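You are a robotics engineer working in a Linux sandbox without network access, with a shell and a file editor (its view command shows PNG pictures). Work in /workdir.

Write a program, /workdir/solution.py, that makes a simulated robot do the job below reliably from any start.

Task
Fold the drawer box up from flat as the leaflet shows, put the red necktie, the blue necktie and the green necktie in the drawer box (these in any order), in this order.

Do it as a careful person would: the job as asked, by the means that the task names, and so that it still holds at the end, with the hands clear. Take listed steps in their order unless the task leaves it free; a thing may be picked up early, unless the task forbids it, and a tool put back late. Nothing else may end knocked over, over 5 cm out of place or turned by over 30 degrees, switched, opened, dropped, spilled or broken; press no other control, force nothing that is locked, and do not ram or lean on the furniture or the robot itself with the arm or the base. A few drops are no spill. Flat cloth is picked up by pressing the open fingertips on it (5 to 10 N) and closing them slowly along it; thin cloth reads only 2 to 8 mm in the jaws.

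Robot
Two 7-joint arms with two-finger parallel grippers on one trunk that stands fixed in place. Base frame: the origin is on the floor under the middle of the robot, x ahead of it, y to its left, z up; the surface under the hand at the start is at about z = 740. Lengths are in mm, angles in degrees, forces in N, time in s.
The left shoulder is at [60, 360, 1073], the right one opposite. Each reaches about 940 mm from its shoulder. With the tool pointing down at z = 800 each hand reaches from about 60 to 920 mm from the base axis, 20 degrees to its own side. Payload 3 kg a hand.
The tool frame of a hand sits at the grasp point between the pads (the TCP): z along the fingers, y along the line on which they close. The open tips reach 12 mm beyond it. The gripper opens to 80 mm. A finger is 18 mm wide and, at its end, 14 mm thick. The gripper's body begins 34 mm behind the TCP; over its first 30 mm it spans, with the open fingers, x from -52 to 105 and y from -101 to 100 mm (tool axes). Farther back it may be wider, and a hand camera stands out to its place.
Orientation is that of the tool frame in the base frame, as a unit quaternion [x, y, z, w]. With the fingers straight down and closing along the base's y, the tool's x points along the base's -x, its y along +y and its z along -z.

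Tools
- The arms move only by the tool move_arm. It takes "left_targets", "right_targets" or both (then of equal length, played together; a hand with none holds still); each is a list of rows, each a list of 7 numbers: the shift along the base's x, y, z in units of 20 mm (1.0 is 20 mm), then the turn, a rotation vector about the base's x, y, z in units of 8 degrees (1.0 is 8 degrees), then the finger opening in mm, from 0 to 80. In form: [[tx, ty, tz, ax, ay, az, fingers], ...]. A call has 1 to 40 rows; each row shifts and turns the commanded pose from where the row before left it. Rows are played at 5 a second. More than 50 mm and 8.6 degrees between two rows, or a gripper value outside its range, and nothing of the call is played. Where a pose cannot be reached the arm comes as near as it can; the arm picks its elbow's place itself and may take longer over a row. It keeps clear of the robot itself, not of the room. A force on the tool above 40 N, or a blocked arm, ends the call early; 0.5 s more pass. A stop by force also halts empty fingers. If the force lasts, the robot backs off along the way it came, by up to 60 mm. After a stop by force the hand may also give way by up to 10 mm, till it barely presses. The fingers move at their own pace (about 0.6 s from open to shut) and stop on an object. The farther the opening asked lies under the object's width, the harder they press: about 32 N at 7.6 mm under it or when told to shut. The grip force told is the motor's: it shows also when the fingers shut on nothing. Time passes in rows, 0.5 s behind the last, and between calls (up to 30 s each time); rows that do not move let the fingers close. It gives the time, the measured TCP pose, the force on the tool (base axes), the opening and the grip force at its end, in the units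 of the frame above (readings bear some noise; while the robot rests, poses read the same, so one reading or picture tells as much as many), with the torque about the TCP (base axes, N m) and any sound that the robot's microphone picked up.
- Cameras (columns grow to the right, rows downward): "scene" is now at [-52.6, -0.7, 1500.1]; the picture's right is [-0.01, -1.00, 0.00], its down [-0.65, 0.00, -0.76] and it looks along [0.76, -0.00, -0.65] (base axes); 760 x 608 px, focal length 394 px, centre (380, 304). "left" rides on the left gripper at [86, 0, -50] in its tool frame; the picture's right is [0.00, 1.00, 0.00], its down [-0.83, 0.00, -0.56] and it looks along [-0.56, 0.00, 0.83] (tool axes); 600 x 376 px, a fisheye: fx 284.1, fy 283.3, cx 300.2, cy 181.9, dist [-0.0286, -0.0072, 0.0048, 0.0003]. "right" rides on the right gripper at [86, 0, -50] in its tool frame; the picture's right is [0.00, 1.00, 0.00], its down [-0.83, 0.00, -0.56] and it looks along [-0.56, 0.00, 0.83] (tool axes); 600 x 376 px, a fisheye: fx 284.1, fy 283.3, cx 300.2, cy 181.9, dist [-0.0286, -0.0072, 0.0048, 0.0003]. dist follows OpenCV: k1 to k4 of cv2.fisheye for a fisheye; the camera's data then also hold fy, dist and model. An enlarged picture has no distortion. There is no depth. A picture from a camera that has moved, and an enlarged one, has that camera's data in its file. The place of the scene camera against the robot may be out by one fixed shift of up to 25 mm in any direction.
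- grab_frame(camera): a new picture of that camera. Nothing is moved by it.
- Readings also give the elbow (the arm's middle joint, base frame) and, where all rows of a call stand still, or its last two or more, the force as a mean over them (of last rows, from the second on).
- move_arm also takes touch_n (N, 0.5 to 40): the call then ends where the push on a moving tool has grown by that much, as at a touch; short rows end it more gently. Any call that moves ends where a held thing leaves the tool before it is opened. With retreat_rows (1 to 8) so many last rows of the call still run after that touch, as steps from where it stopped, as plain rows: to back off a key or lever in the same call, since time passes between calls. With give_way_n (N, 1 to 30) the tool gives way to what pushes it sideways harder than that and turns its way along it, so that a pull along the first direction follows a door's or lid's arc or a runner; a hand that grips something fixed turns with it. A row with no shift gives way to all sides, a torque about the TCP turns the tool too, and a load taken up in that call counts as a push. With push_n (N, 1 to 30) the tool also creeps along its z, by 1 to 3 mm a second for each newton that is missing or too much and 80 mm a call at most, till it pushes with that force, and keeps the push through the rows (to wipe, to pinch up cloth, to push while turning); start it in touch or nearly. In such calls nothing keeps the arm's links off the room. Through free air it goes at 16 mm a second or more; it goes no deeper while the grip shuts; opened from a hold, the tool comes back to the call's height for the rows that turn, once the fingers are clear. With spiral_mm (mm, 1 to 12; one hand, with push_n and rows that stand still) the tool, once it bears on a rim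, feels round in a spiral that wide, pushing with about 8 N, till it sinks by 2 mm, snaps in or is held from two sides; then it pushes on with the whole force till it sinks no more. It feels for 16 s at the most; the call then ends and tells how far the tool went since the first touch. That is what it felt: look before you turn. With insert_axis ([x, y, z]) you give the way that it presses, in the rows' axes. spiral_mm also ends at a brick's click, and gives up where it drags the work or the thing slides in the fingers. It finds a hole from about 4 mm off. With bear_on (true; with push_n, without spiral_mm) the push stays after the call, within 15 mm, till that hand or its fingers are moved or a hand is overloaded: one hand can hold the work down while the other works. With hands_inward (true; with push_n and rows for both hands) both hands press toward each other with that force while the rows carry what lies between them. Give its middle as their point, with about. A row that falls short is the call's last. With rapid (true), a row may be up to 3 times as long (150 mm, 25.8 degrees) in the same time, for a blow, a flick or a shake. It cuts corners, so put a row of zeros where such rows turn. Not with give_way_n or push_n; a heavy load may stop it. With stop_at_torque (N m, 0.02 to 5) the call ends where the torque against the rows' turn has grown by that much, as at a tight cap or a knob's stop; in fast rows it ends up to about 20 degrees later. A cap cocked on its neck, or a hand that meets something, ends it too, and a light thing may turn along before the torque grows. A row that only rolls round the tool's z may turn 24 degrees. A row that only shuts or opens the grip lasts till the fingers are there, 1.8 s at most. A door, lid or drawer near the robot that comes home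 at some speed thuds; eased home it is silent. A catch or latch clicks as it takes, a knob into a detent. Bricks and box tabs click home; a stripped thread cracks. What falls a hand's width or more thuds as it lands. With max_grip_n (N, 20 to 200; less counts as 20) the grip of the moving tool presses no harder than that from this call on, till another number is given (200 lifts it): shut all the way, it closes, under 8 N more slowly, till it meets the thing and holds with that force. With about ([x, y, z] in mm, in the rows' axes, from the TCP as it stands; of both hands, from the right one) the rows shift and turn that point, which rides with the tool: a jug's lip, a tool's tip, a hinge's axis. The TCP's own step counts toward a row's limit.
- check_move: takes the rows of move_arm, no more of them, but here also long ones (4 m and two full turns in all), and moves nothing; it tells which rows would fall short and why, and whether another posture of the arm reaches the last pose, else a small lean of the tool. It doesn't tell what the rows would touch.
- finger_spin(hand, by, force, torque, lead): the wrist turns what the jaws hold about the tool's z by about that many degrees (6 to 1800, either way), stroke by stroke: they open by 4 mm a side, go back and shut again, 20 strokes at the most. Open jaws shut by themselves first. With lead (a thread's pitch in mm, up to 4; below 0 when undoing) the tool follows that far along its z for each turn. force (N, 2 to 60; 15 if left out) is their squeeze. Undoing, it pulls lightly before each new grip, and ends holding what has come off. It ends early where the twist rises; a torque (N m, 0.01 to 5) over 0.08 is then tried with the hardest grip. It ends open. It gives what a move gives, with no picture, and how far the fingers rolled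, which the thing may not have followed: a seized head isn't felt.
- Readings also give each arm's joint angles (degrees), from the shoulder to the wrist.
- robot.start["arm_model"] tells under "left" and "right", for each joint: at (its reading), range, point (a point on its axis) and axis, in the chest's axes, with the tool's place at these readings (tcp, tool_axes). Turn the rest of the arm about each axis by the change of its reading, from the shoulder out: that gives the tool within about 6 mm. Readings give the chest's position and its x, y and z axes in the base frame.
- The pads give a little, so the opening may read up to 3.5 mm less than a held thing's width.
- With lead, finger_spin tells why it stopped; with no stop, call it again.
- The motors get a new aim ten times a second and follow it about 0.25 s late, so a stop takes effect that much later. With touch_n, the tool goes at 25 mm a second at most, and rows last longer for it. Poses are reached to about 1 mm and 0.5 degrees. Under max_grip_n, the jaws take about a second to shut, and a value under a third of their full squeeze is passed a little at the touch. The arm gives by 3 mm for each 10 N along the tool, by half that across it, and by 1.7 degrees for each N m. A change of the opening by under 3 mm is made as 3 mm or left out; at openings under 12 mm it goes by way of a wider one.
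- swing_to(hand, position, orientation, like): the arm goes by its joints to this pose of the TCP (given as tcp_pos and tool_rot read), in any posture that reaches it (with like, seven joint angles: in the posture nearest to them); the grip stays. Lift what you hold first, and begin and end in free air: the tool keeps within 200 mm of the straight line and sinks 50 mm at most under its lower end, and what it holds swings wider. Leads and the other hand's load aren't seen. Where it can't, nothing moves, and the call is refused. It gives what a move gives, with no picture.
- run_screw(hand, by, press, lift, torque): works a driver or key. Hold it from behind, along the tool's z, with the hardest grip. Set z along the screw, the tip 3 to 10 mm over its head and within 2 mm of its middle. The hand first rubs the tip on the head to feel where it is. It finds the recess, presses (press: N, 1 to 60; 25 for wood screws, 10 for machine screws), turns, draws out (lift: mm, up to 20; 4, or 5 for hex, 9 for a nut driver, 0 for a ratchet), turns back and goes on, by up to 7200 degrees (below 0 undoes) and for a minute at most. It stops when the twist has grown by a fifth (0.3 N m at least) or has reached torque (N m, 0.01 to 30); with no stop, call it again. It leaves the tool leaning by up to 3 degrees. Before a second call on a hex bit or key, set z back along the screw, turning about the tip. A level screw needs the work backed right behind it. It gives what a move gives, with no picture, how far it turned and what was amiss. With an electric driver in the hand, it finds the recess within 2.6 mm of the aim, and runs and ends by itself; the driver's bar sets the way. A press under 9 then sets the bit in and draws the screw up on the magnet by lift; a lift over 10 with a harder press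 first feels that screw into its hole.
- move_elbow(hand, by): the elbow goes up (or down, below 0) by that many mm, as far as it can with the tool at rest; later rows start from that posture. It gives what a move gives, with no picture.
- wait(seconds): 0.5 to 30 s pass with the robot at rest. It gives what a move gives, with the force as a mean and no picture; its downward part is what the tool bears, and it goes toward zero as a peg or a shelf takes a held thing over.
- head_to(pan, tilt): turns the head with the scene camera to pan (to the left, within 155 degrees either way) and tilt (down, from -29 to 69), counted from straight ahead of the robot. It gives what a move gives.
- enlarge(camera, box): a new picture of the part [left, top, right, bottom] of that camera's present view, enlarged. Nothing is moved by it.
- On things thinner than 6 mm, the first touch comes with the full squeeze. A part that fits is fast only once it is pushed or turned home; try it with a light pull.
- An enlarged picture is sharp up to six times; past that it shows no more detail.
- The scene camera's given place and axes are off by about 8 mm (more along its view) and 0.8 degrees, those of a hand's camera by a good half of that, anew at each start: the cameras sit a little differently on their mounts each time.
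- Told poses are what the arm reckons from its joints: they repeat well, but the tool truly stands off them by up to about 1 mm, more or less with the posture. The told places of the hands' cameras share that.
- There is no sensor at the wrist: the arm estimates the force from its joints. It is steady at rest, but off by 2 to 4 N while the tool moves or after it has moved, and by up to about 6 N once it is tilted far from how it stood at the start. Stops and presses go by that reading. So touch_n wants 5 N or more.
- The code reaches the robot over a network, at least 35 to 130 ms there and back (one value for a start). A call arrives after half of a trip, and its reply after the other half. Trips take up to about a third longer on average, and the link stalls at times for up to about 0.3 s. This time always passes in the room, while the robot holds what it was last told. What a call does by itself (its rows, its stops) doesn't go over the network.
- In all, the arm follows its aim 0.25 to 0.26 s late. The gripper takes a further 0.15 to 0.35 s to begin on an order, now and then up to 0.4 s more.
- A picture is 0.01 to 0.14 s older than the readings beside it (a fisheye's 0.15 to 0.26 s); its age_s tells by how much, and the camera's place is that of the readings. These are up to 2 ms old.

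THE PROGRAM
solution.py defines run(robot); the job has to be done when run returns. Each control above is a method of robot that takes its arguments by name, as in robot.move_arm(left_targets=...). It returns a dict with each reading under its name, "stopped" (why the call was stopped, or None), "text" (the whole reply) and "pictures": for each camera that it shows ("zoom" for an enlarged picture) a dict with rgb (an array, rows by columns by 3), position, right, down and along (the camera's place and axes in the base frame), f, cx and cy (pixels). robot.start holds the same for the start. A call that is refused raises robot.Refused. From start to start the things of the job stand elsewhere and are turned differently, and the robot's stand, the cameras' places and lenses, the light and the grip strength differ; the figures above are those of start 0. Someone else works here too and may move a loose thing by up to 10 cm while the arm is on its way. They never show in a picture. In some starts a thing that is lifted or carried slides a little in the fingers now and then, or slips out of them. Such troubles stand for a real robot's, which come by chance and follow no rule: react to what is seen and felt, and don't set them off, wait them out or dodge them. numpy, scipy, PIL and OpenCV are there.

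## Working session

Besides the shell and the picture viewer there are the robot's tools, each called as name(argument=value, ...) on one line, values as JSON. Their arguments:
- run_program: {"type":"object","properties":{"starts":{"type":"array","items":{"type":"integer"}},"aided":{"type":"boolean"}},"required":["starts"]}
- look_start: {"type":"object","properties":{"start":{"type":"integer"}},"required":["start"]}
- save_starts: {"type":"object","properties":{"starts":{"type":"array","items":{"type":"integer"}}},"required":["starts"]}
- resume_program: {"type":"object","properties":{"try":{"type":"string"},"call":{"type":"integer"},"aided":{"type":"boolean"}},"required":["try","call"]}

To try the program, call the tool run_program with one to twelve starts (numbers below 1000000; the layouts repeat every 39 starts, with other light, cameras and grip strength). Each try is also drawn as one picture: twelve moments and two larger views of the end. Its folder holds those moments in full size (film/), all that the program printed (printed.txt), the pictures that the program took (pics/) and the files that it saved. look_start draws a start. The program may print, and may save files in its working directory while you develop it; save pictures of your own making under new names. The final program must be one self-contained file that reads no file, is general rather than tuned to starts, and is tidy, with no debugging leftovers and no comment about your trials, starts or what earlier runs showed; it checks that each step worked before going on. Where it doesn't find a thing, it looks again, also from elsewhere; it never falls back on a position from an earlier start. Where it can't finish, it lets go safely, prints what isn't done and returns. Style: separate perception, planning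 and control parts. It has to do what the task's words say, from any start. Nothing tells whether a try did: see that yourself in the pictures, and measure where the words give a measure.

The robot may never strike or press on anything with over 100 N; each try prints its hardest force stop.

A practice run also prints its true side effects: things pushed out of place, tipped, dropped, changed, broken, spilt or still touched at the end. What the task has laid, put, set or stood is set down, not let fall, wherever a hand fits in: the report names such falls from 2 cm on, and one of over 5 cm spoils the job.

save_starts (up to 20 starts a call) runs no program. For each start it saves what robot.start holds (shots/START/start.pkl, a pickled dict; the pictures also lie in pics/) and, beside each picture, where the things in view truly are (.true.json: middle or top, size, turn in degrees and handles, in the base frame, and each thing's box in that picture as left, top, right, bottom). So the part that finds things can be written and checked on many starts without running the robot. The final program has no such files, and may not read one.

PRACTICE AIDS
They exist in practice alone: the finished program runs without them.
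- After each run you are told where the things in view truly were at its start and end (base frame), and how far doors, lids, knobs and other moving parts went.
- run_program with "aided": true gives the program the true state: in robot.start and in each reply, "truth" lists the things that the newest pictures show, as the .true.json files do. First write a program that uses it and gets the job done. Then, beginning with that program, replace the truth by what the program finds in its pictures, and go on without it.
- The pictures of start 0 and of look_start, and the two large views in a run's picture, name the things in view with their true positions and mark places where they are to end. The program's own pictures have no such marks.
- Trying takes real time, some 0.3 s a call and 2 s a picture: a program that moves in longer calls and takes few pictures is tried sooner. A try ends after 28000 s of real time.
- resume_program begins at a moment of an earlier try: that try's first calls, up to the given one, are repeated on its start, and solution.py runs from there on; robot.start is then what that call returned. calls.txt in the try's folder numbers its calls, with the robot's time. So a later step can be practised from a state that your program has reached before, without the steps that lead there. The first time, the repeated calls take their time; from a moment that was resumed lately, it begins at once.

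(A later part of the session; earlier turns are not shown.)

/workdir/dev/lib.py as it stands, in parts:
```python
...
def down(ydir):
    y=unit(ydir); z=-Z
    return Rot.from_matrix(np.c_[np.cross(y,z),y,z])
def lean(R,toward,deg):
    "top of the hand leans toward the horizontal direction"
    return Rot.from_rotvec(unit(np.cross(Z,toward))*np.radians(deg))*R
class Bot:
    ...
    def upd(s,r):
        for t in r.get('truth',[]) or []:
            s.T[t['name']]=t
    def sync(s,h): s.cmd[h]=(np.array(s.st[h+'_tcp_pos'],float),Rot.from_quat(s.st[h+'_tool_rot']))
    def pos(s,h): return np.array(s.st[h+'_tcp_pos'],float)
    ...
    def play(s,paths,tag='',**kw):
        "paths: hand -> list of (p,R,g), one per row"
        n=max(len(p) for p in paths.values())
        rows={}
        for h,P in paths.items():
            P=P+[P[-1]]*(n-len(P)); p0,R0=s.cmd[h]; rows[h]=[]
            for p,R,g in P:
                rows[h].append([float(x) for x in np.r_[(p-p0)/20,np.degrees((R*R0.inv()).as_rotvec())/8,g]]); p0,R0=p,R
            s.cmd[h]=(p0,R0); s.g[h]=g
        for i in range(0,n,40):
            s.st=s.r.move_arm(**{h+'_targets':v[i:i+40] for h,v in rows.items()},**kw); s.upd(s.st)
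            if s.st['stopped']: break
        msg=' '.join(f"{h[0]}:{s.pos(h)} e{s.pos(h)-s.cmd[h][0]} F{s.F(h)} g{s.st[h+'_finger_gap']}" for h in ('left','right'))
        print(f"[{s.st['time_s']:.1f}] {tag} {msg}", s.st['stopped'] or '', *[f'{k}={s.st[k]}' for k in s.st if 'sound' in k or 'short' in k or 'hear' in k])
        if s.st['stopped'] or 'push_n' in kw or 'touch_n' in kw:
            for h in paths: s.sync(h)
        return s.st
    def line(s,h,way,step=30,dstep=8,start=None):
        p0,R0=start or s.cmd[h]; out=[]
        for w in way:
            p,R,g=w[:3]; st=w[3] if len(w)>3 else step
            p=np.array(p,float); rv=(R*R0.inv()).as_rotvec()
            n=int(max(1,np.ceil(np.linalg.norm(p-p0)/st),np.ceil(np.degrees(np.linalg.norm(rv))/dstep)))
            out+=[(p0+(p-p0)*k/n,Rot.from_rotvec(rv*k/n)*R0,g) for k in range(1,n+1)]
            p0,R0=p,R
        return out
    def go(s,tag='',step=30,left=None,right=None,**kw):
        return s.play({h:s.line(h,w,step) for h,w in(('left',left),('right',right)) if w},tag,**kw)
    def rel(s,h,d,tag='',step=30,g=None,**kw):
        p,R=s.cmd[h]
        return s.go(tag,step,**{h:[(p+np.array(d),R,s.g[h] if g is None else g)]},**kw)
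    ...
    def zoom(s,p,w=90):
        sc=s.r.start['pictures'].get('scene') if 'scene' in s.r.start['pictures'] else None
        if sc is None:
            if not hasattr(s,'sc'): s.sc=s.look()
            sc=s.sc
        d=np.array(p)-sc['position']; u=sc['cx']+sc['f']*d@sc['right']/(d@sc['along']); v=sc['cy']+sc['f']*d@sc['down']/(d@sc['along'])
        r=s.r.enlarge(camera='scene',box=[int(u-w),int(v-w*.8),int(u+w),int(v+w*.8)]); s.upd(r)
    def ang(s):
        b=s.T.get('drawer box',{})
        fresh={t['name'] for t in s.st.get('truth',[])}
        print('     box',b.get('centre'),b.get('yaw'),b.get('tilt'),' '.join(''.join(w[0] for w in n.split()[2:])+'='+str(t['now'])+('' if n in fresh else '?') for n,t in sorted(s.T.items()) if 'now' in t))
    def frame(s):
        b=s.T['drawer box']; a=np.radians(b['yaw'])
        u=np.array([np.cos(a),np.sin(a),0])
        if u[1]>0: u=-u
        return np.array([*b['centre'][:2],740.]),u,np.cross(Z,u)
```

```bash
cd /workdir; head -70 runs/005_start37/printed.txt; ls runs/005_start37/pics
```

```text
[597. 146. 740.] [ 0.1 -1.   0. ] [ 1.   0.1 -0. ]
['name', 'centre', 'size', 'yaw', 'tilt', 'foot_top_z']
[[-0.1  1.  -0. ]
 [ 1.   0.1  0. ]
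 [ 0.  -0.  -1. ]]
[3.2] above l:[488.1 200.7 854.2] e[-0.1  0.3 -0.2] F[-0.3 -0.2 -0.4] g79.9 r:[601.8  61.1 853.7] e[ 0.3  0.1 -0.2] F[-0.3 -2.3  0.7] g0.0 
dict_keys(['stopped', 'text', 'time_s', 'left_tcp_pos', 'left_tool_rot', 'left_ft_force', 'left_ft_torque', 'left_finger_gap', 'left_finger_force', 'left_joint angles', 'left_elbow', 'right_tcp_pos', 'right_tool_rot', 'right_ft_force', 'right_ft_torque', 'right_finger_gap', 'right_finger_force', 'right_joint angles', 'right_elbow', "left joints allow a turn about the tool's z of", "right joints allow a turn about the tool's z of", 'chest position', 'chest axes', 'head pan, tilt', 'truth', 'pictures']) dict_keys([])
[4.3] near l:[488.3 200.1 766.9] e[ 0.1 -0.3  0.5] F[-1.2 -1.3 -1.4] g79.9 r:[601.1  61.7 769.4] e[-0.4  0.7  0.5] F[-1.  -2.   0.6] g0.0 
[8.1] touch l:[488.3 201.1 766.4] e[ 0.1  0.7 -0. ] F[-0.2 -0.2 -1.4] g79.9 r:[601.8  61.4 757.9] e[0.3 0.4 9. ] F[-0.8 -2.4 -0.4] g0.0 stopped in row 16 (right hand): the force on the tool changed by as much as was asked; the commanded pose now lies on the row's line, as far along as the tool got
time_s: 8.1
left_tcp_pos: [488.3, 201.1, 766.4]
left_tool_rot: [0.689, 0.724, 0.021, 0.02]
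left_ft_force: [-0.2, -0.2, -1.4]
left_ft_torque: [0.06, -0.11, 0.02]
left_finger_gap: 79.9
left_finger_force: 0.0
left_joint angles: [12.6, 24.0, 4.6, 144.5, -19.6, 9.0, -51.1]
left_elbow: [257.1, 309.0, 1328.1]
right_tcp_pos: [601.8, 61.4, 757.9]
right_tool_rot: [0.707, -0.673, -0.156, -0.149]
right_ft_force: [-0.8, -2.4, -0.4]
right_ft_torque: [0.23, 0.18, -0.03]
right_finger_gap: 0.0
right_finger_force: 18.2
right_joint angles: [14.8, 50.7, 22.9, 101.4, 14.6, 19.8, -78.0]
right_elbow: [334.9, -254.0, 1214.1]
right joints allow a turn about the tool's z of: [220.0, -170.0]
chest position: [-0.1, -0.0, 1073.0]
chest axes: [[1.0, 0.0, 0.0], [0.0, 1.0, 0.0], [0.0, 0.0, 1.0]]
head pan, tilt: [-6.5, 49.6]
stopped in row 16 (right hand): the force on the tool changed by as much as was asked; the commanded pose now lies on the row's line, as far along as the tool got
[8.8] zero l:[488.4 201.1 766.4] e[ 0.2  0.7 -0. ] F[-0.3 -0.1 -1.5] g79.9 r:[601.9  61.5 757.9] e[0.1 0.1 0. ] F[-0.3 -1.8 -1.4] g0.0 
[9.6] press l:[488.3 201.1 766.5] e[0.1 0.7 0.1] F[-0.3 -0.1 -1.5] g79.9 r:[601.9  61.5 757.8] e[0.1 0.1 1.9] F[-1.8 -2.3  2.1] g0.0 
[10.3] zero l:[488.3 201.1 766.5] e[0.1 0.7 0.1] F[-0.3 -0.2 -1.5] g79.9 r:[601.9  61.5 757.8] e[0.1 0.1 1.9] F[-1.6 -2.3  2. ] g0.0 
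[13.7] touch l:[488.5 200.7 755.4] e[0.3 0.3 9. ] F[-2.9  0.2 -0.9] g79.9 r:[601.8  61.5 757.9] e[0.  0.1 2. ] F[-1.  -2.1 -0.8] g0.0 stopped in row 14 (left hand): the force on the tool changed by as much as was asked; the commanded pose now lies on the row's line, as far along as the tool got
[14.4] zero l:[488.5 200.7 755.4] e[0. 0. 0.] F[-2.8  0.1 -0.7] g79.9 r:[601.9  61.5 757.9] e[0.1 0.1 2. ] F[-0.7 -1.9 -1.6] g0.0 
[15.1] up l:[488.5 200.7 755.4] e[ 0.   0.  -0.5] F[-2.8  0.2 -0.7] g79.9 r:[601.9  61.5 757.9] e[0.1 0.1 2. ] F[-0.6 -2.1 -1.5] g0.0 
[15.9] up l:[488.4 201.  756.4] e[-0.1  0.3  0. ] F[-2.5 -0.3 -1.4] g79.9 r:[601.9  61.5 757.9] e[0.1 0.1 2. ] F[-0.9 -1.7 -1. ] g0.0 
[16.6] up l:[488.5 201.  756.4] e[ 0.   0.3 -0.5] F[-2.5 -0.4 -1.3] g79.9 r:[601.9  61.5 757.9] e[0.1 0.1 2. ] F[-0.2 -1.7 -1.7] g0.0 
[17.4] up l:[488.4 200.6 757.3] e[-0.1 -0.1 -0.1] F[-1.4 -0.3 -1.8] g79.9 r:[601.9  61.6 757.9] e[0.1 0.2 2. ] F[-0.5 -1.8 -1.7] g0.0 
[18.1] in l:[489.6 200.6 757.6] e[ 0.1 -0.2  0.2] F[-0.6 -0.5 -2.4] g79.9 r:[601.9  61.5 757.9] e[0.1 0.1 2. ] F[-0.3 -1.7 -1.6] g0.0 
[18.9] in l:[490.6 201.7 757.7] e[0.1 0.9 0.3] F[ 1.1  0.1 -1.9] g79.9 r:[601.9  61.5 757.9] e[0.1 0.1 2. ] F[-0.4 -1.6 -1.5] g0.0 
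[19.6] in l:[491.4 201.4 757.4] e[-0.1  0.5  0. ] F[-1.3 -0.3 -3.2] g79.9 r:[601.9  61.6 757.9] e[0.1 0.2 2. ] F[-0.7 -2.  -1.1] g0.0 
[20.4] in l:[492.5 201.3 757.4] e[0.  0.4 0. ] F[-0.8 -0.3 -2.3] g79.9 r:[601.9  61.5 757.9] e[0.1 0.1 2. ] F[-0.4 -1.7 -1.5] g0.0 
[21.1] in l:[493.8 201.2 757.6] e[0.3 0.2 0.2] F[-1.7 -0.6 -1. ] g79.9 r:[601.9  61.5 757.9] e[0.1 0.1 2. ] F[-0.5 -1.7 -1.6] g0.0 
[21.9] in l:[494.6 201.2 757.6] e[0.1 0.2 0.2] F[-1.6 -1.4 -1.1] g79.9 r:[601.9  61.5 757.9] e[0.1 0.1 2. ] F[-0.6 -1.8 -1.4] g0.0 
[22.6] in l:[495.6 202.1 757.5] e[0.1 1.  0.1] F[-1.5 -1.2 -0.7] g79.9 r:[601.9  61.5 757.9] e[0.1 0.1 2. ] F[-0.6 -1.9 -1.7] g0.0 
[23.4] in l:[496.8 202.1 757.5] e[0.3 1.  0.1] F[-2.6  0.1 -1.8] g79.9 r:[601.9  61.5 757.9] e[0.1 0.1 2. ] F[-0.4 -1.7 -1.8] g0.0 
[24.1] in l:[497.8 201.9 757.4] e[0.3 0.7 0. ] F[-2.   0.  -1.2] g79.9 r:[601.9  61.6 757.9] e[0.1 0.2 2. ] F[-0.9 -1.9 -1.3] g0.0 
[24.9] in l:[498.5 201.5 757.2] e[ 0.   0.3 -0.2] F[-1.   1.6 -1.1] g79.9 r:[601.9  61.5 757.9] e[0.1 0.1 2. ] F[-0.4 -1.8 -1.8] g0.0 
[25.6] in l:[499.6 201.8 757.2] e[ 0.1  0.5 -0.2] F[-0.6 -0.5 -2.5] g79.9 r:[601.9  61.6 757.9] e[0.1 0.2 2. ] F[-0.8 -1.8 -1.4] g0.0 
[26.4] in l:[500.2 202.6 757.1] e[-0.3  1.3 -0.3] F[-0.1  1.1 -2.3] g79.9 r:[601.9  61.5 757.9] e[0.1 0.1 2. ] F[-0.6 -1.7 -1.8] g0.0 
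[27.1] in l:[501.1 202.  757.2] e[-0.4  0.6 -0.2] F[-1.1  1.6 -1.7] g79.9 r:[601.9  61.5 757.9] e[0.1 0.1 2. ] F[-0.5 -1.5 -1.7] g0.0 
[27.9] in l:[502.2 202.  757.3] e[-0.3  0.6 -0.1] F[-1.7  0.2 -1.4] g79.9 r:[601.9  61.6 757.9] e[0.1 0.2 2. ] F[-0.7 -1.7 -1.2] g0.0 
     box [600.0, 146.0, 741.0] -88.0 0 bw=0.0 fw=-0.0 lbe=0.0? lfe=0.0 liw=0.0? low=0.0 lwt=-0.0 rbe=0.0 rfe=0.0 riw=-0.0 row=0.0 rwt=-0.0
000_left.json
000_left.png
000_right.json
000_right.png
000_scene.json
000_scene.png
031_zoom.json
031_zoom.png
```

View /workdir/runs/005_start37/film.png

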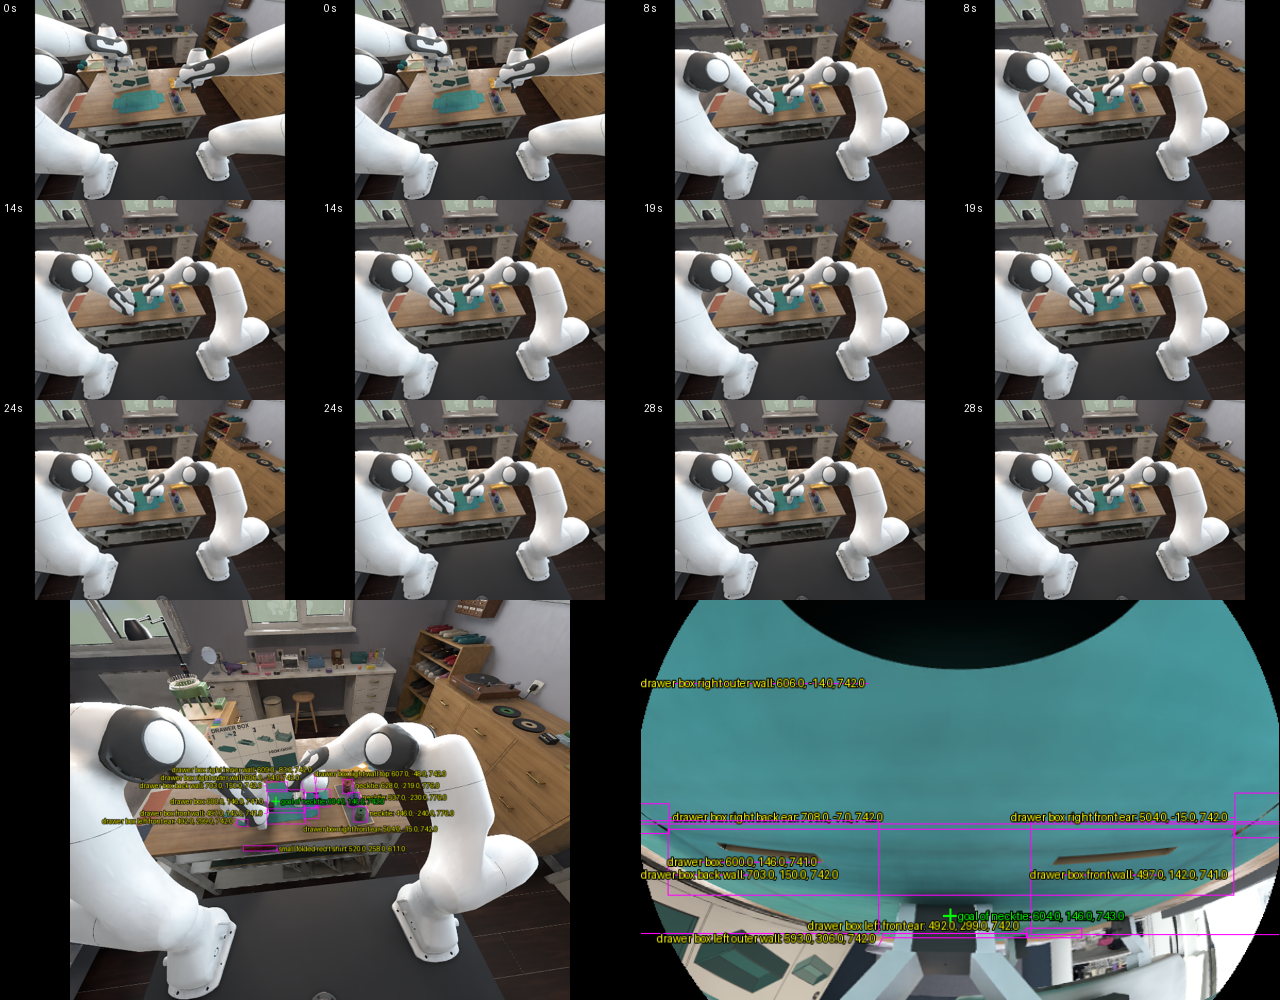

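```bash
cd /workdir; cat > dev/e1.py <<'E'
def run(robot):
    B=Bot(robot); c,u,v=B.frame()
    RR=down(-v)
    RL=lean(down(v),-v,3.5)
    ph=c+u*90+Z*3
    def tcp(q,R): return q-R.apply([0,-40,12])
    e=c-u*70-v*135
    B.go('above',left=[(tcp(e-v*6+Z*100,RL),RL,80)],right=[(ph+Z*100-RR.apply([0,0,12]),RR,0)])
    B.go('near',left=[(tcp(e-v*6+Z*12,RL),RL,80)],right=[(ph+Z*10-RR.apply([0,0,12]),RR,0)])
    B.rel('right',[0,0,-20],'touch',step=1,touch_n=6)
    B.rel('right',[0,0,-2],'press')
    B.rel('right',[0,0,-2],'press')
    B.rel('right',[0,0,-1],'press')
    B.rel('left',[0,0,-20],'touch',step=1,touch_n=6)
    B.rel('left',[0,0,0.3],'up')
    for i in range(5):
        B.rel('left',v*1.5,'in')
    B.ang()
    p0=B.cmd['left'][0]
    rad=62
    for a in (5,10,20,30,40,50):
        t=np.radians(a)
        B.go(f'arc{a}',step=2,left=[(p0+v*rad*(1-np.cos(t))+Z*rad*np.sin(t),RL,80)]); B.ang()
    B.zoom(e,70)
    def q(r,a):
        t=np.radians(a); return tcp(c-u*70-v*(71.5+r*np.cos(t))+Z*(1.5+r*np.sin(t)),RL)
    for a in (60,80,90):
        B.go(f'arc{a}',step=4,left=[(q(55,a),RL,80)]); B.ang()
    B.go('back',step=4,left=[(q(55,70),RL,80),(q(55,40),RL,80)]); B.ang()
    for a in (100,110,120,130):
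        B.go(f'arc{a}',step=4,left=[(q(55,70),RL,80),(q(55,90),RL,80),(q(55,a),RL,80)]); B.ang()
        B.go('back',step=4,left=[(q(55,90),RL,80),(q(55,70),RL,80),(q(55,50),RL,80)]); B.ang()
    for i in range(3):
        B.st=robot.wait(seconds=5); B.upd(B.st); B.ang()
    B.zoom(e,70)
E
cat dev/lib.py dev/e1.py > solution.py
```

```text
(no output)
```

run_program(starts=[37], aided=true)

```text
start 37: the program ran to its end; ended at 83 s after 36 calls; force stops 0; side effects: tie box is still touched; picture: runs/006_start37/film.png
truly, at the start (base frame, mm): drawer box middle [597.0, 146.0, 741.0], turned -87.0 degrees; necktie middle [628.0, -219.0, 776.0], turned -173.0 degrees; drawer box inside top [601.0, 146.0, 743.0], turned -87.0 degrees; necktie middle [537.0, -230.0, 776.0], turned -103.0 degrees; necktie middle [446.0, -240.0, 776.0], turned -33.0 degrees; necktie board middle [537.0, -230.0, 744.0], turned 97.0 degrees; drawer box leaflet middle [876.0, 241.0, 873.0], turned -77.0 degrees; drawer box left back ear middle [691.0, 308.0, 741.0], turned to 0.0 degrees (shut 90.0, open 0.0); drawer box back wall middle [700.0, 151.0, 741.0], turned to 0.0 degrees (shut 90.0, open 0.0); drawer box left outer wall middle [589.0, 306.0, 741.0], turned to 0.0 degrees (shut 90.0, open 0.0); drawer box left wall top middle [587.0, 340.0, 741.0], turned to 0.0 degrees (shut 90.0, open 0.0); drawer box right inner wall middle [608.0, -83.0, 741.0], turned to 0.0 degrees (shut 90.0, open 0.0); drawer box right front ear middle [503.0, -16.0, 741.0], turned to 0.0 degrees (shut 90.0, open 0.0); drawer box left inner wall middle [586.0, 375.0, 741.0], turned to 0.0 degrees (shut 90.0, open 0.0); drawer box right wall top middle [606.0, -49.0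, 741.0], turned to 0.0 degrees (shut 90.0, open 0.0); drawer box left front ear middle [487.0, 298.0, 741.0], turned to 0.0 degrees (shut 90.0, open 0.0)
truly, at the end (base frame, mm): drawer box middle [600.0, 147.0, 741.0], turned -87.0 degrees; necktie middle [628.0, -219.0, 776.0], turned -173.0 degrees; drawer box inside top [604.0, 148.0, 743.0], turned -87.0 degrees; necktie middle [537.0, -230.0, 776.0], turned -103.0 degrees; necktie middle [446.0, -240.0, 776.0], turned -33.0 degrees; drawer box right outer wall middle [609.0, -12.0, 742.0], turned to 0.0 degrees (shut 90.0, open 0.0); drawer box front wall middle [497.0, 141.0, 742.0], turned to 0.0 degrees (shut 90.0, open 0.0); drawer box right wall top middle [612.0, -47.0, 742.0], turned to -0.0 degrees (shut 90.0, open 0.0); drawer box left front ear middle [489.0, 298.0, 742.0], turned to -0.0 degrees (shut 90.0, open 0.0); drawer box right front ear middle [508.0, -16.0, 742.0], turned to -0.0 degrees (shut 90.0, open 0.0); drawer box right back ear middle [711.0, -4.0, 742.0], turned to 0.0 degrees (shut 90.0, open 0.0); drawer box left outer wall middle [591.0, 307.0, 742.0], turned to 0.0 degrees (shut 90.0, open 0.0); drawer box right inner wall middle [613.0, -81.0, 742.0], turned to -0.0 degrees (shut 90.0, open 0.0); drawer box back wall middle [703.0, 153.0, 741.0], turned to -0.0 degrees (shut 90.0, open 0.0); drawer box left wall top middle [589.0, 342.0, 742.0], turned to -0.0 degrees (shut 90.0, open 0.0); drawer box left inner wall middle [587.0, 376.0, 742.0], turned to -0.0 degrees (shut 90.0, open 0.0)
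truly, parts that move: drawer box left back ear turns from 90 (shut) to 0 (open) degrees: 0 at the start, 0 to 0 on the way, 0 at the end; drawer box back wall turns from 90 (shut) to 0 (open) degrees: 0 at the start, 0 to 0 on the way, -0 at the end; drawer box left outer wall turns from 90 (shut) to 0 (open) degrees: 0 at the start, 0 to 0 on the way, 0 at the end; drawer box left wall top turns from 90 (shut) to 0 (open) degrees: 0 at the start, 0 to 0 on the way, -0 at the end; drawer box right inner wall turns from 90 (shut) to 0 (open) degrees: 0 at the start, 0 to 0 on the way, -0 at the end; drawer box right front ear turns from 90 (shut) to 0 (open) degrees: 0 at the start, 0 to 0 on the way, -0 at the end; drawer box left inner wall turns from 90 (shut) to 0 (open) degrees: 0 at the start, 0 to 0 on the way, -0 at the end; drawer box right wall top turns from 90 (shut) to 0 (open) degrees: 0 at the start, 0 to 0 on the way, -0 at the end
5 -2.6  0.9] g0.0 
     box [598.0, 147.0, 741.0] -87.0 0 bw=0.0 fw=0.0 lbe=0.0 lfe=0.0 liw=-0.0? low=0.0 lwt=-0.0 rbe=0.0 rfe=0.0 riw=-0.0 row=0.0 rwt=-0.0
[41.9] back l:[527.1 213.3 798.3] e[1.3 0.9 0.2] F[-0.1  1.  -0.6] g79.9 r:[602.2  56.1 755.1] e[0.4 0.4 4.7] F[ 0.1 -2.5  0.5] g0.0 
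     box [599.0, 147.0, 741.0] -87.0 0 bw=0.0 fw=0.0 lbe=0.0? lfe=0.0 liw=-0.0 low=0.0 lwt=-0.0 rbe=0.0 rfe=0.0 riw=-0.0 row=0.0 rwt=-0.0
[45.4] arc110 l:[581.5 216.7 807.3] e[ 1.6  1.5 -0.3] F[-1.5  2.4 -0.5] g79.9 r:[602.1  56.1 755.1] e[0.3 0.4 4.7] F[-1.2 -2.4  0.3] g0.0 
     box [599.0, 147.0, 741.0] -87.0 0 bw=0.0 fw=0.0 lbe=0.0 lfe=0.0 liw=-0.0? low=0.0 lwt=-0.0 rbe=0.0 rfe=0.0 riw=-0.0 row=0.0 rwt=-0.0
[49.0] back l:[526.8 213.2 797.9] e[ 1.   0.8 -0.2] F[ 0.4 -0.4 -2.7] g79.9 r:[602.1  56.1 755.1] e[0.3 0.4 4.7] F[-1.6 -1.5 -0.7] g0.0 
     box [599.0, 147.0, 741.0] -87.0 0 bw=0.0 fw=0.0 lbe=0.0? lfe=0.0 liw=-0.0 low=0.0 lwt=-0.0 rbe=0.0 rfe=0.0 riw=-0.0 row=0.0 rwt=-0.0
[53.1] arc120 l:[589.7 216.7 803.8] e[1.2 1.  0.2] F[-1.4 -0.3 -0.3] g79.9 r:[602.1  56.1 755.1] e[0.3 0.4 4.7] F[-1.6 -1.3 -1.2] g0.0 
     box [599.0, 147.0, 741.0] -87.0 0 bw=0.0 fw=0.0 lbe=0.0 lfe=0.0 liw=-0.0? low=0.0 lwt=-0.0 rbe=0.0 rfe=0.0 riw=-0.0 row=0.0 rwt=-0.0
[57.3] back l:[527.  213.  798.2] e[1.2 0.6 0.1] F[ 0.1 -0.5  0. ] g79.9 r:[602.1  56.1 755.1] e[0.3 0.4 4.7] F[-0.9 -1.  -0.7] g0.0 
     box [599.0, 147.0, 741.0] -87.0 0 bw=0.0 fw=0.0 lbe=0.0? lfe=0.0 liw=-0.0 low=0.0 lwt=-0.0 rbe=0.0 rfe=0.0 riw=-0.0 row=0.0 rwt=-0.0
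[61.8] arc130 l:[597.7 217.3 797.5] e[ 1.3  1.2 -0.6] F[-0.5  1.4  0.9] g79.9 r:[602.1  56.1 755.1] e[0.3 0.4 4.7] F[-1.5 -0.9  0.1] g0.0 
     box [600.0, 147.0, 741.0] -87.0 0 bw=0.0 fw=0.0 lbe=0.0 lfe=0.0 liw=-0.0? low=0.0 lwt=-0.0 rbe=0.0 rfe=0.0 riw=-0.0 row=0.0 rwt=-0.0
[66.5] back l:[527.2 213.  797.4] e[ 1.4  0.6 -0.7] F[-0.5 -0.3 -1.6] g79.9 r:[602.2  56.1 755.1] e[0.4 0.4 4.7] F[-0.6  0.5 -0.2] g0.0 
     box [600.0, 147.0, 741.0] -87.0 0 bw=0.0 fw=0.0 lbe=0.0? lfe=0.0 liw=-0.0 low=0.0 lwt=-0.0 rbe=0.0 rfe=0.0 riw=-0.0 row=0.0 rwt=-0.0
     box [600.0, 147.0, 741.0] -87.0 0 bw=0.0 fw=0.0 lbe=0.0? lfe=-0.0 liw=-0.0 low=0.0 lwt=-0.0 rbe=0.0 rfe=0.0 riw=-0.0 row=0.0 rwt=-0.0
     box [600.0, 147.0, 741.0] -87.0 0 bw=-0.0 fw=0.0 lbe=0.0? lfe=-0.0 liw=-0.0 low=0.0 lwt=-0.0 rbe=0.0 rfe=-0.0 riw=-0.0 row=0.0 rwt=-0.0
     box [600.0, 147.0, 741.0] -87.0 0 bw=-0.0 fw=0.0 lbe=0.0? lfe=-0.0 liw=-0.0 low=0.0 lwt=-0.0 rbe=0.0 rfe=-0.0 riw=-0.0 row=0.0 rwt=-0.0
```

```bash
cd /workdir; cat $(ls -d runs/* | tail -1)/printed.txt | cut -c1-200 | head -32
```

```text
[3.9] above l:[491.3 210.6 854.7] e[-0.4  0.   0.3] F[ 0.2 -0.5 -1. ] g79.9 r:[601.4  56.  855.8] e[-0.3 -0.1  0.8] F[-1.9 -0.6 -0.1] g0.0 
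[5.2] near l:[492.  210.6 766.1] e[ 0.3  0.  -0.3] F[-0.5  0.  -0.3] g79.9 r:[601.3  55.5 765.2] e[-0.4 -0.6  0.2] F[ 1.  -1.8  0.1] g0.0 
[8.2] touch l:[491.7 210.6 766.3] e[ 0.   0.  -0.1] F[-0.9  0.  -0.2] g79.9 r:[601.8  55.7 755.4] e[ 0.1 -0.4 10.4] F[-1.2 -1.8 -1.5] g0.0 stopped in row 12 (right hand): the force on the tool changed
[9.0] press l:[491.7 210.6 766.3] e[ 0.   0.  -0.1] F[-0.6  0.  -0.2] g79.9 r:[601.9  55.8 755. ] e[0.1 0.1 1.6] F[-0.9 -2.4  2.3] g0.0 
[9.7] press l:[491.6 210.5 766.4] e[-0.1 -0.1 -0. ] F[-0.7  0.  -0.2] g79.9 r:[602.2  56.1 755. ] e[0.4 0.4 3.6] F[-2.  -4.1  7.3] g0.0 
[10.5] press l:[491.6 210.6 766.4] e[-0.1  0.  -0. ] F[-0.6  0.  -0.1] g79.9 r:[602.1  56.  754.9] e[0.3 0.3 4.5] F[-0.3 -2.6  8.1] g0.0 
[13.9] touch l:[491.  210.  755.5] e[-0.7 -0.6  9.1] F[-1.   0.2 -0.5] g79.9 r:[602.   56.  755.1] e[0.2 0.3 4.7] F[-1.4 -2.9  2.9] g0.0 stopped in row 14 (left hand): the force on the tool changed by
[14.6] up l:[491.5 210.3 755.5] e[ 0.5  0.3 -0.3] F[-0.6 -0.4 -2. ] g79.9 r:[602.1  56.  755.1] e[0.3 0.3 4.7] F[-0.9 -2.4  0.1] g0.0 
[15.4] in l:[493.7 211.4 755.5] e[ 1.2  1.3 -0.3] F[-1.4  0.  -1.2] g79.9 r:[602.1  56.1 755.1] e[0.3 0.4 4.7] F[-0.7 -2.5  0. ] g0.0 
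[16.1] in l:[495.  211.  755.8] e[1.  0.8 0. ] F[-2.8  0.6 -2.3] g79.9 r:[602.1  56.1 755.1] e[0.3 0.4 4.7] F[-0.2 -2.1  0. ] g0.0 
[16.9] in l:[496.4 210.9 755.6] e[ 0.9  0.7 -0.2] F[-1.9  0.5 -1.8] g79.9 r:[602.1  56.1 755.1] e[0.3 0.4 4.7] F[-0.5 -2.3  0.1] g0.0 
[17.6] in l:[498.3 210.8 755.6] e[ 1.3  0.5 -0.2] F[-0.8  0.1 -2.8] g79.9 r:[602.1  56.  755.1] e[0.3 0.3 4.7] F[-0.5 -2.2  0.2] g0.0 
[18.4] in l:[499.3 211.5 755.7] e[ 0.8  1.1 -0.1] F[-1.3  0.2 -0.5] g79.9 r:[602.2  56.  755.1] e[0.4 0.3 4.7] F[-0.8 -2.6  0.2] g0.0 
     box [597.0, 146.0, 741.0] -87.0 0 bw=0.0 fw=-0.0 lbe=0.0? lfe=0.0 liw=0.0? low=0.0 lwt=-0.0 rbe=0.0 rfe=0.0 riw=-0.0 row=0.0 rwt=-0.0
[19.6] arc5 l:[499.9 211.6 760.7] e[ 1.2  1.2 -0.5] F[-1.1  0.9 -3.1] g79.9 r:[602.1  56.1 755.1] e[0.3 0.4 4.7] F[-0.3 -2.1  0.2] g0.0 
     box [598.0, 146.0, 741.0] -87.0 0 bw=0.0 fw=0.0 lbe=0.0? lfe=0.0 liw=0.0? low=0.0 lwt=-0.0 rbe=0.0 rfe=0.0 riw=-0.0 row=0.0 rwt=-0.0
[20.7] arc10 l:[499.9 211.6 766. ] e[ 0.5  1.2 -0.6] F[-1.7  2.6 -2.1] g79.9 r:[602.1  56.1 755.1] e[0.3 0.4 4.7] F[-0.2 -2.3  0. ] g0.0 
     box [598.0, 146.0, 741.0] -87.0 0 bw=0.0 fw=0.0 lbe=0.0? lfe=0.0 liw=0.0? low=0.0 lwt=-0.0 rbe=0.0 rfe=0.0 riw=-0.0 row=0.0 rwt=-0.0
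[22.4] arc20 l:[503.5 211.2 776.6] e[ 1.3  0.6 -0.4] F[-1.8  1.5 -2.1] g79.9 r:[602.2  56.1 755.1] e[0.4 0.4 4.7] F[-0.1 -2.   0.4] g0.0 
     box [598.0, 146.0, 741.0] -87.0 0 bw=0.0 fw=0.0 lbe=0.0? lfe=0.0 liw=0.0? low=0.0 lwt=-0.0 rbe=0.0 rfe=0.0 riw=-0.0 row=0.0 rwt=-0.0
[24.2] arc30 l:[508.4 211.  786.1] e[ 1.6  0.2 -0.7] F[-1.6 -0.7 -1.3] g79.9 r:[602.1  56.  755.1] e[0.3 0.3 4.7] F[-0.3 -2.   0.2] g0.0 
     box [598.0, 146.0, 741.0] -87.0 0 bw=0.0 fw=0.0 lbe=0.0? lfe=0.0 liw=0.0? low=0.0 lwt=-0.0 rbe=0.0 rfe=0.0 riw=-0.0 row=0.0 rwt=-0.0
[25.9] arc40 l:[514.3 212.3 794.7] e[ 1.3  1.1 -1. ] F[ 1.4  0.3 -1. ] g79.9 r:[602.2  56.  755.1] e[0.4 0.3 4.7] F[-0.4 -2.   0.4] g0.0 
     box [598.0, 146.0, 741.0] -87.0 0 bw=0.0 fw=0.0 lbe=0.0? lfe=0.0 liw=-0.0 low=0.0 lwt=-0.0 rbe=0.0 rfe=0.0 riw=-0.0 row=0.0 rwt=-0.0
[27.7] arc50 l:[521.6 212.  802.8] e[ 1.   0.4 -0.5] F[-0.9  0.7 -2.2] g79.9 r:[602.1  56.1 755.1] e[0.3 0.4 4.7] F[-0.4 -2.   0.5] g0.0 
     box [598.0, 146.0, 741.0] -87.0 0 bw=0.0 fw=0.0 lbe=0.0? lfe=0.0 liw=-0.0 low=0.0 lwt=-0.0 rbe=0.0 rfe=0.0 riw=-0.0 row=0.0 rwt=-0.0
[29.1] arc60 l:[535.5 213.6 803. ] e[ 1.9  0.8 -0.6] F[-0.3  1.6 -1.7] g79.9 r:[602.2  56.1 755.1] e[0.4 0.4 4.7] F[-0.1 -2.   0.4] g0.0 
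     box [598.0, 146.0, 741.0] -87.0 0 bw=0.0 fw=0.0 lbe=0.0? lfe=0.0 liw=-0.0 low=0.0 lwt=-0.0 rbe=0.0 rfe=0.0 riw=-0.0 row=0.0 rwt=-0.0
[30.7] arc80 l:[553.  214.8 809.2] e[ 1.5  1.1 -0.9] F[-1.1  2.2 -0.4] g79.9 r:[602.1  56.1 755.1] e[0.3 0.4 4.7] F[-0.6 -1.9  0.6] g0.0 
     box [598.0, 146.0, 741.0] -87.0 0 bw=0.0 fw=0.0 lbe=0.0? lfe=0.0 liw=-0.0 low=0.0 lwt=-0.0 rbe=0.0 rfe=0.0 riw=-0.0 row=0.0 rwt=-0.0
[31.8] arc90 l:[562.8 214.6 810.6] e[ 1.7  0.4 -0.3] F[-2.8  1.  -3.6] g79.9 r:[602.1  56.  755.1] e[0.3 0.3 4.7] F[-0.3 -1.8  0.3] g0.0 
     box [598.0, 146.0, 741.0] -87.0 0 bw=0.0 fw=0.0 lbe=0.0 lfe=0.0 liw=-0.0? low=0.0 lwt=-0.0 rbe=0.0 rfe=0.0 riw=-0.0 row=0.0 rwt=-0.0
```

```bash
cd /workdir; python3 - <<'E'
s=open('dev/lib.py').read()
s=s.replace("""        n=max(len(p) for p in paths.values())
""","""        n=max(len(p) for p in paths.values()); before=dict(s.cmd)
""")
s=s.replace("""            for h in paths: s.sync(h)
""","""            for h in paths:
                m=s.pos(h)
                if s.st['stopped'] and 'push_n' not in kw:
                    pts=[before[h]]+[q[:2] for q in paths[h]]; best=None
                    for (a,Ra),(b,Rb) in zip(pts,pts[1:]):
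                        t=np.clip((m-a)@(b-a)/max((b-a)@(b-a),1e-9),0,1); q=a+t*(b-a); d=np.linalg.norm(q-m)
                        if best is None or d<best[0]: best=(d,q,Rot.from_rotvec((Rb*Ra.inv()).as_rotvec()*t)*Ra)
                    s.cmd[h]=best[1:]
                elif 'push_n' in kw:
                    p,R=s.cmd[h]; z=np.array(kw.get('insert_axis',R.apply([0,0,1]))); s.cmd[h]=(p+z*((m-p)@z),R)
""")
s=s.replace("s.st['stopped'] or '',","(s.st['stopped'] or '')[:90],")
open('dev/lib.py','w').write(s)
s=open('dev/e1.py').read()
s=s.replace("""    B.rel('right',[0,0,-20],'touch',step=1,touch_n=6)
    B.rel('right',[0,0,-2],'press')
    B.rel('right',[0,0,-2],'press')
    B.rel('right',[0,0,-1],'press')
""","""    B.rel('right',[0,0,-7])
    B.play({'right':[B.cmd['right']+(0,)]*5},'bear',push_n=10,bear_on=True); print(B.st['text'][-400:])
""")
s=s.replace("for i in range(5):\n        B.rel('left',v*1.5,'in')","for i in range(3):\n        B.rel('left',v*2.7,'in')")
s=s.replace("range(3):\n        B.st=robot.wait","range(1):\n        B.st=robot.wait")
s=s.replace("""B.go(f'arc{a}',step=2,left=[(p0+v*rad*(1-np.cos(t))+Z*rad*np.sin(t),RL,80)]); B.ang()
""","""B.go(f'arc{a}',step=2,left=[(p0+v*rad*(1-np.cos(t))+Z*rad*np.sin(t),RL,80)]); B.ang()
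        if a==20 and B.T['drawer box front wall']['now']<5: B.zoom(e,70); return
""")
open('dev/e1.py','w').write(s)
E
cat dev/lib.py dev/e1.py > solution.py
```

```text
(no output)
```

run_program(starts=[37], aided=true)

```text
start 37: the program ran to its end; ended at 17 s after 13 calls; force stops 0; side effects: tie box is still touched; picture: runs/007_start37/film.png
truly, at the start (base frame, mm): drawer box middle [597.0, 146.0, 741.0], turned -87.0 degrees; necktie middle [628.0, -219.0, 776.0], turned -173.0 degrees; drawer box inside top [601.0, 146.0, 743.0], turned -87.0 degrees; necktie middle [537.0, -230.0, 776.0], turned -103.0 degrees; necktie middle [446.0, -240.0, 776.0], turned -33.0 degrees; necktie board middle [537.0, -230.0, 744.0], turned 97.0 degrees; drawer box leaflet middle [876.0, 241.0, 873.0], turned -77.0 degrees; drawer box left back ear middle [691.0, 308.0, 741.0], turned to 0.0 degrees (shut 90.0, open 0.0); drawer box back wall middle [700.0, 151.0, 741.0], turned to 0.0 degrees (shut 90.0, open 0.0); drawer box left outer wall middle [589.0, 306.0, 741.0], turned to 0.0 degrees (shut 90.0, open 0.0); drawer box left wall top middle [587.0, 340.0, 741.0], turned to 0.0 degrees (shut 90.0, open 0.0); drawer box right inner wall middle [608.0, -83.0, 741.0], turned to 0.0 degrees (shut 90.0, open 0.0); drawer box right front ear middle [503.0, -16.0, 741.0], turned to 0.0 degrees (shut 90.0, open 0.0); drawer box left inner wall middle [586.0, 375.0, 741.0], turned to 0.0 degrees (shut 90.0, open 0.0); drawer box right wall top middle [606.0, -49.0, 741.0], turned to 0.0 degrees (shut 90.0, open 0.0); drawer box left front ear middle [487.0, 298.0, 741.0], turned to 0.0 degrees (shut 90.0, open 0.0)
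truly, at the end (base frame, mm): drawer box middle [598.0, 146.0, 741.0], turned -87.0 degrees; necktie middle [628.0, -219.0, 776.0], turned -173.0 degrees; drawer box inside top [602.0, 146.0, 743.0], turned -87.0 degrees; necktie middle [537.0, -230.0, 776.0], turned -103.0 degrees; necktie middle [446.0, -240.0, 776.0], turned -33.0 degrees; drawer box right outer wall middle [605.0, -14.0, 742.0], turned to 0.0 degrees (shut 90.0, open 0.0); drawer box front wall middle [495.0, 142.0, 742.0], turned to 0.0 degrees (shut 90.0, open 0.0); drawer box left front ear middle [489.0, 299.0, 742.0], turned to 0.0 degrees (shut 90.0, open 0.0); drawer box right wall top middle [606.0, -48.0, 742.0], turned to -0.0 degrees (shut 90.0, open 0.0); drawer box right back ear middle [706.0, -6.0, 742.0], turned to 0.0 degrees (shut 90.0, open 0.0); drawer box right front ear middle [503.0, -15.0, 742.0], turned to 0.0 degrees (shut 90.0, open 0.0); drawer box left outer wall middle [591.0, 306.0, 742.0], turned to 0.0 degrees (shut 90.0, open 0.0); drawer box back wall middle [701.0, 151.0, 742.0], turned to 0.0 degrees (shut 90.0, open 0.0); drawer box right inner wall middle [608.0, -83.0, 742.0], turned to -0.0 degrees (shut 90.0, open 0.0); drawer box left wall top middle [589.0, 341.0, 742.0], turned to -0.0 degrees (shut 90.0, open 0.0); small folded red t-shirt middle [520.0, 258.0, 611.0], turned -89.0 degrees
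truly, parts that move: drawer box left back ear turns from 90 (shut) to 0 (open) degrees: 0 at the start, 0 to 0 on the way, 0 at the end; drawer box back wall turns from 90 (shut) to 0 (open) degrees: 0 at the start, 0 to 0 on the way, 0 at the end; drawer box left outer wall turns from 90 (shut) to 0 (open) degrees: 0 at the start, 0 to 0 on the way, 0 at the end; drawer box left wall top turns from 90 (shut) to 0 (open) degrees: 0 at the start, 0 to 0 on the way, -0 at the end; drawer box right inner wall turns from 90 (shut) to 0 (open) degrees: 0 at the start, 0 to 0 on the way, -0 at the end; drawer box right front ear turns from 90 (shut) to 0 (open) degrees: 0 at the start, 0 to 0 on the way, 0 at the end; drawer box left inner wall turns from 90 (shut) to 0 (open) degrees: 0 at the start, 0 to 0 on the way, 0 at the end; drawer box right wall top turns from 90 (shut) to 0 (open) degrees: 0 at the start, 0 to 0 on the way, -0 at the end
.  -0.5] F[-0.6 -1.1 -2.3] g79.9 r:[601.   56.3 764. ] e[-0.7  0.2 -1. ] F[-0.1  0.5  1.6] g0.0 
[5.2]  l:[491.4 210.6 766.2] e[-0.3  0.  -0.2] F[-1.5 -1.6 -2.2] g79.9 r:[601.6  56.3 758.2] e[-0.1  0.2  0.2] F[ 0.3 -2.1  1. ] g0.0 
[6.8] bear l:[491.3 210.6 766.3] e[-0.4  0.  -0.1] F[-1.4 -1.7 -2.2] g79.9 r:[602.3  56.7 755. ] e[ 0.6  0.6 -3. ] F[-0.8 -1.8  9.6] g0.0 
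ing with: 10
right_ft_torque: [0.24, 0.18, -0.11]
right_finger_gap: 0.0
right_finger_force: 18.7
right_joint angles: [23.7, 51.3, 15.6, 92.0, -19.3, 39.1, -44.4]
right_elbow: [322.0, -221.0, 1209.1]
right joints allow a turn about the tool's z of: [190.0, -180.0]
chest position: [-0.3, -0.0, 1073.0]
chest axes: [[1.0, 0.0, 0.0002], [0.0, 1.0, 0.0], [-0.0002, 0.0, 1.0]]
head pan, tilt: [-6.5, 49.6]
[9.8] touch l:[491.2 210.4 755.5] e[-0.5 -0.2  9.1] F[0.3 1.  0.3] g79.9 r:[602.3  56.7 755.1] e[0.6 0.6 0.1] F[-0.6 -1.5  9.3] g0.0 stopped in row 13 (left hand): the force on the tool changed by as much as was asked; the 
[10.6] up l:[491.9 210.3 755.6] e[ 0.2 -0.3 -0.2] F[ 0.1  2.5 -1.6] g79.9 r:[602.3  56.7 755.1] e[0.6 0.6 0.1] F[-0.7 -1.8  9.6] g0.0 
[11.3] in l:[494.4 210.8 755.7] e[ 0.   0.1 -0.1] F[ 0.2  0.7 -1.2] g79.9 r:[602.3  56.7 755.1] e[0.6 0.6 0.1] F[-0.6 -1.7  9.2] g0.0 
[12.1] in l:[497.1 210.5 756.1] e[ 0.  -0.4  0.3] F[-2.4 -0.5 -0.6] g79.9 r:[602.3  56.7 755.1] e[0.6 0.6 0.1] F[-0.7 -1.8  9.5] g0.0 
[12.8] in l:[499.3 210.9 755.9] e[-0.5 -0.1  0.1] F[-4.1  0.3 -1.6] g79.9 r:[602.3  56.7 755.1] e[0.6 0.6 0.1] F[-0.6 -1.8  9.3] g0.0 
     box [597.0, 146.0, 741.0] -87.0 0 bw=0.0 fw=0.0 lbe=0.0? lfe=0.0 liw=0.0? low=0.0 lwt=0.0 rbe=0.0 rfe=0.0 riw=-0.0 row=0.0 rwt=-0.0
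[14.0] arc5 l:[499.9 210.8 761.1] e[-0.1 -0.2 -0.1] F[-0.5  1.4 -2.7] g79.9 r:[602.4  56.7 755. ] e[0.7 0.6 0. ] F[-1.7 -2.5 11.6] g0.0 
     box [598.0, 146.0, 741.0] -87.0 0 bw=0.0 fw=0.0 lbe=0.0? lfe=0.0 liw=0.0? low=0.0 lwt=-0.0 rbe=0.0 rfe=0.0 riw=-0.0 row=0.0 rwt=-0.0
[15.1] arc10 l:[500.8 210.6 766.8] e[ 0.1 -0.4  0.2] F[ 0.4 -0.3 -2.3] g79.9 r:[602.4  56.7 755.1] e[0.7 0.6 0.1] F[-0.7 -1.6  9.2] g0.0 
     box [598.0, 146.0, 741.0] -87.0 0 bw=0.0 fw=0.0 lbe=0.0? lfe=0.0 liw=0.0? low=0.0 lwt=-0.0 rbe=0.0 rfe=0.0 riw=-0.0 row=0.0 rwt=-0.0
[16.9] arc20 l:[503.9 210.5 776.8] e[ 0.4 -0.7 -0.2] F[-2.2  0.2 -1.4] g79.9 r:[602.4  56.7 755.1] e[0.7 0.6 0.1] F[-0.9 -1.6  9.3] g0.0 
     box [598.0, 146.0, 741.0] -87.0 0 bw=0.0 fw=0.0 lbe=0.0? lfe=0.0 liw=0.0? low=0.0 lwt=-0.0 rbe=0.0 rfe=0.0 riw=-0.0 row=0.0 rwt=-0.0
```

```bash
cd /workdir; cat $(ls -d runs/* | tail -1)/printed.txt | cut -c1-200 | head -42
```

```text
[3.2] above l:[491.1 210.3 854.2] e[-0.6 -0.3 -0.2] F[-0.6 -1.3 -0.7] g79.9 r:[601.3  56.5 855. ] e[-0.4  0.4  0. ] F[-1.2 -1.7  0.1] g0.0 
[4.5] near l:[491.8 210.6 765.9] e[ 0.1  0.  -0.5] F[-0.6 -1.1 -2.3] g79.9 r:[601.   56.3 764. ] e[-0.7  0.2 -1. ] F[-0.1  0.5  1.6] g0.0 
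[5.2]  l:[491.4 210.6 766.2] e[-0.3  0.  -0.2] F[-1.5 -1.6 -2.2] g79.9 r:[601.6  56.3 758.2] e[-0.1  0.2  0.2] F[ 0.3 -2.1  1. ] g0.0 
[6.8] bear l:[491.3 210.6 766.3] e[-0.4  0.  -0.1] F[-1.4 -1.7 -2.2] g79.9 r:[602.3  56.7 755. ] e[ 0.6  0.6 -3. ] F[-0.8 -1.8  9.6] g0.0 
ing with: 10
right_ft_torque: [0.24, 0.18, -0.11]
right_finger_gap: 0.0
right_finger_force: 18.7
right_joint angles: [23.7, 51.3, 15.6, 92.0, -19.3, 39.1, -44.4]
right_elbow: [322.0, -221.0, 1209.1]
right joints allow a turn about the tool's z of: [190.0, -180.0]
chest position: [-0.3, -0.0, 1073.0]
chest axes: [[1.0, 0.0, 0.0002], [0.0, 1.0, 0.0], [-0.0002, 0.0, 1.0]]
head pan, tilt: [-6.5, 49.6]
[9.8] touch l:[491.2 210.4 755.5] e[-0.5 -0.2  9.1] F[0.3 1.  0.3] g79.9 r:[602.3  56.7 755.1] e[0.6 0.6 0.1] F[-0.6 -1.5  9.3] g0.0 stopped in row 13 (left hand): the force on the tool changed by as 
[10.6] up l:[491.9 210.3 755.6] e[ 0.2 -0.3 -0.2] F[ 0.1  2.5 -1.6] g79.9 r:[602.3  56.7 755.1] e[0.6 0.6 0.1] F[-0.7 -1.8  9.6] g0.0 
[11.3] in l:[494.4 210.8 755.7] e[ 0.   0.1 -0.1] F[ 0.2  0.7 -1.2] g79.9 r:[602.3  56.7 755.1] e[0.6 0.6 0.1] F[-0.6 -1.7  9.2] g0.0 
[12.1] in l:[497.1 210.5 756.1] e[ 0.  -0.4  0.3] F[-2.4 -0.5 -0.6] g79.9 r:[602.3  56.7 755.1] e[0.6 0.6 0.1] F[-0.7 -1.8  9.5] g0.0 
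[12.8] in l:[499.3 210.9 755.9] e[-0.5 -0.1  0.1] F[-4.1  0.3 -1.6] g79.9 r:[602.3  56.7 755.1] e[0.6 0.6 0.1] F[-0.6 -1.8  9.3] g0.0 
     box [597.0, 146.0, 741.0] -87.0 0 bw=0.0 fw=0.0 lbe=0.0? lfe=0.0 liw=0.0? low=0.0 lwt=0.0 rbe=0.0 rfe=0.0 riw=-0.0 row=0.0 rwt=-0.0
[14.0] arc5 l:[499.9 210.8 761.1] e[-0.1 -0.2 -0.1] F[-0.5  1.4 -2.7] g79.9 r:[602.4  56.7 755. ] e[0.7 0.6 0. ] F[-1.7 -2.5 11.6] g0.0 
     box [598.0, 146.0, 741.0] -87.0 0 bw=0.0 fw=0.0 lbe=0.0? lfe=0.0 liw=0.0? low=0.0 lwt=-0.0 rbe=0.0 rfe=0.0 riw=-0.0 row=0.0 rwt=-0.0
[15.1] arc10 l:[500.8 210.6 766.8] e[ 0.1 -0.4  0.2] F[ 0.4 -0.3 -2.3] g79.9 r:[602.4  56.7 755.1] e[0.7 0.6 0.1] F[-0.7 -1.6  9.2] g0.0 
     box [598.0, 146.0, 741.0] -87.0 0 bw=0.0 fw=0.0 lbe=0.0? lfe=0.0 liw=0.0? low=0.0 lwt=-0.0 rbe=0.0 rfe=0.0 riw=-0.0 row=0.0 rwt=-0.0
[16.9] arc20 l:[503.9 210.5 776.8] e[ 0.4 -0.7 -0.2] F[-2.2  0.2 -1.4] g79.9 r:[602.4  56.7 755.1] e[0.7 0.6 0.1] F[-0.9 -1.6  9.3] g0.0 
     box [598.0, 146.0, 741.0] -87.0 0 bw=0.0 fw=0.0 lbe=0.0? lfe=0.0 liw=0.0? low=0.0 lwt=-0.0 rbe=0.0 rfe=0.0 riw=-0.0 row=0.0 rwt=-0.0
```

```bash
cd /workdir; python3 - <<'E'
s=open('dev/e1.py').read()
s=s.replace("RR=down(-v)","RR=down(-u)").replace("ph=c+u*90+Z*3","ph=c+u*95+v*25+Z*3").replace("RR,0)","RR,80)").replace("+(0,)]*5","+(80,)]*6").replace("push_n=10","push_n=20").replace("u*70","u*65").replace("; print(B.st['text'][-400:])","; print(RR.as_matrix())")
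s=s.replace("v*2.7","v*3")
open('dev/e1.py','w').write(s)
E
python3 -c "
exec(open('dev/lib.py').read())
print(down([0,1,0]).as_matrix(), down([0,-1,0]).as_matrix())"
sed -i 's/RR=down(-u)/RR=down(u)/' dev/e1.py
cat dev/lib.py dev/e1.py > solution.py
```

```text
[[-1.  0.  0.]
 [ 0.  1.  0.]
 [ 0.  0. -1.]] [[ 1.  0.  0.]
 [ 0. -1. -0.]
 [-0.  0. -1.]]
```

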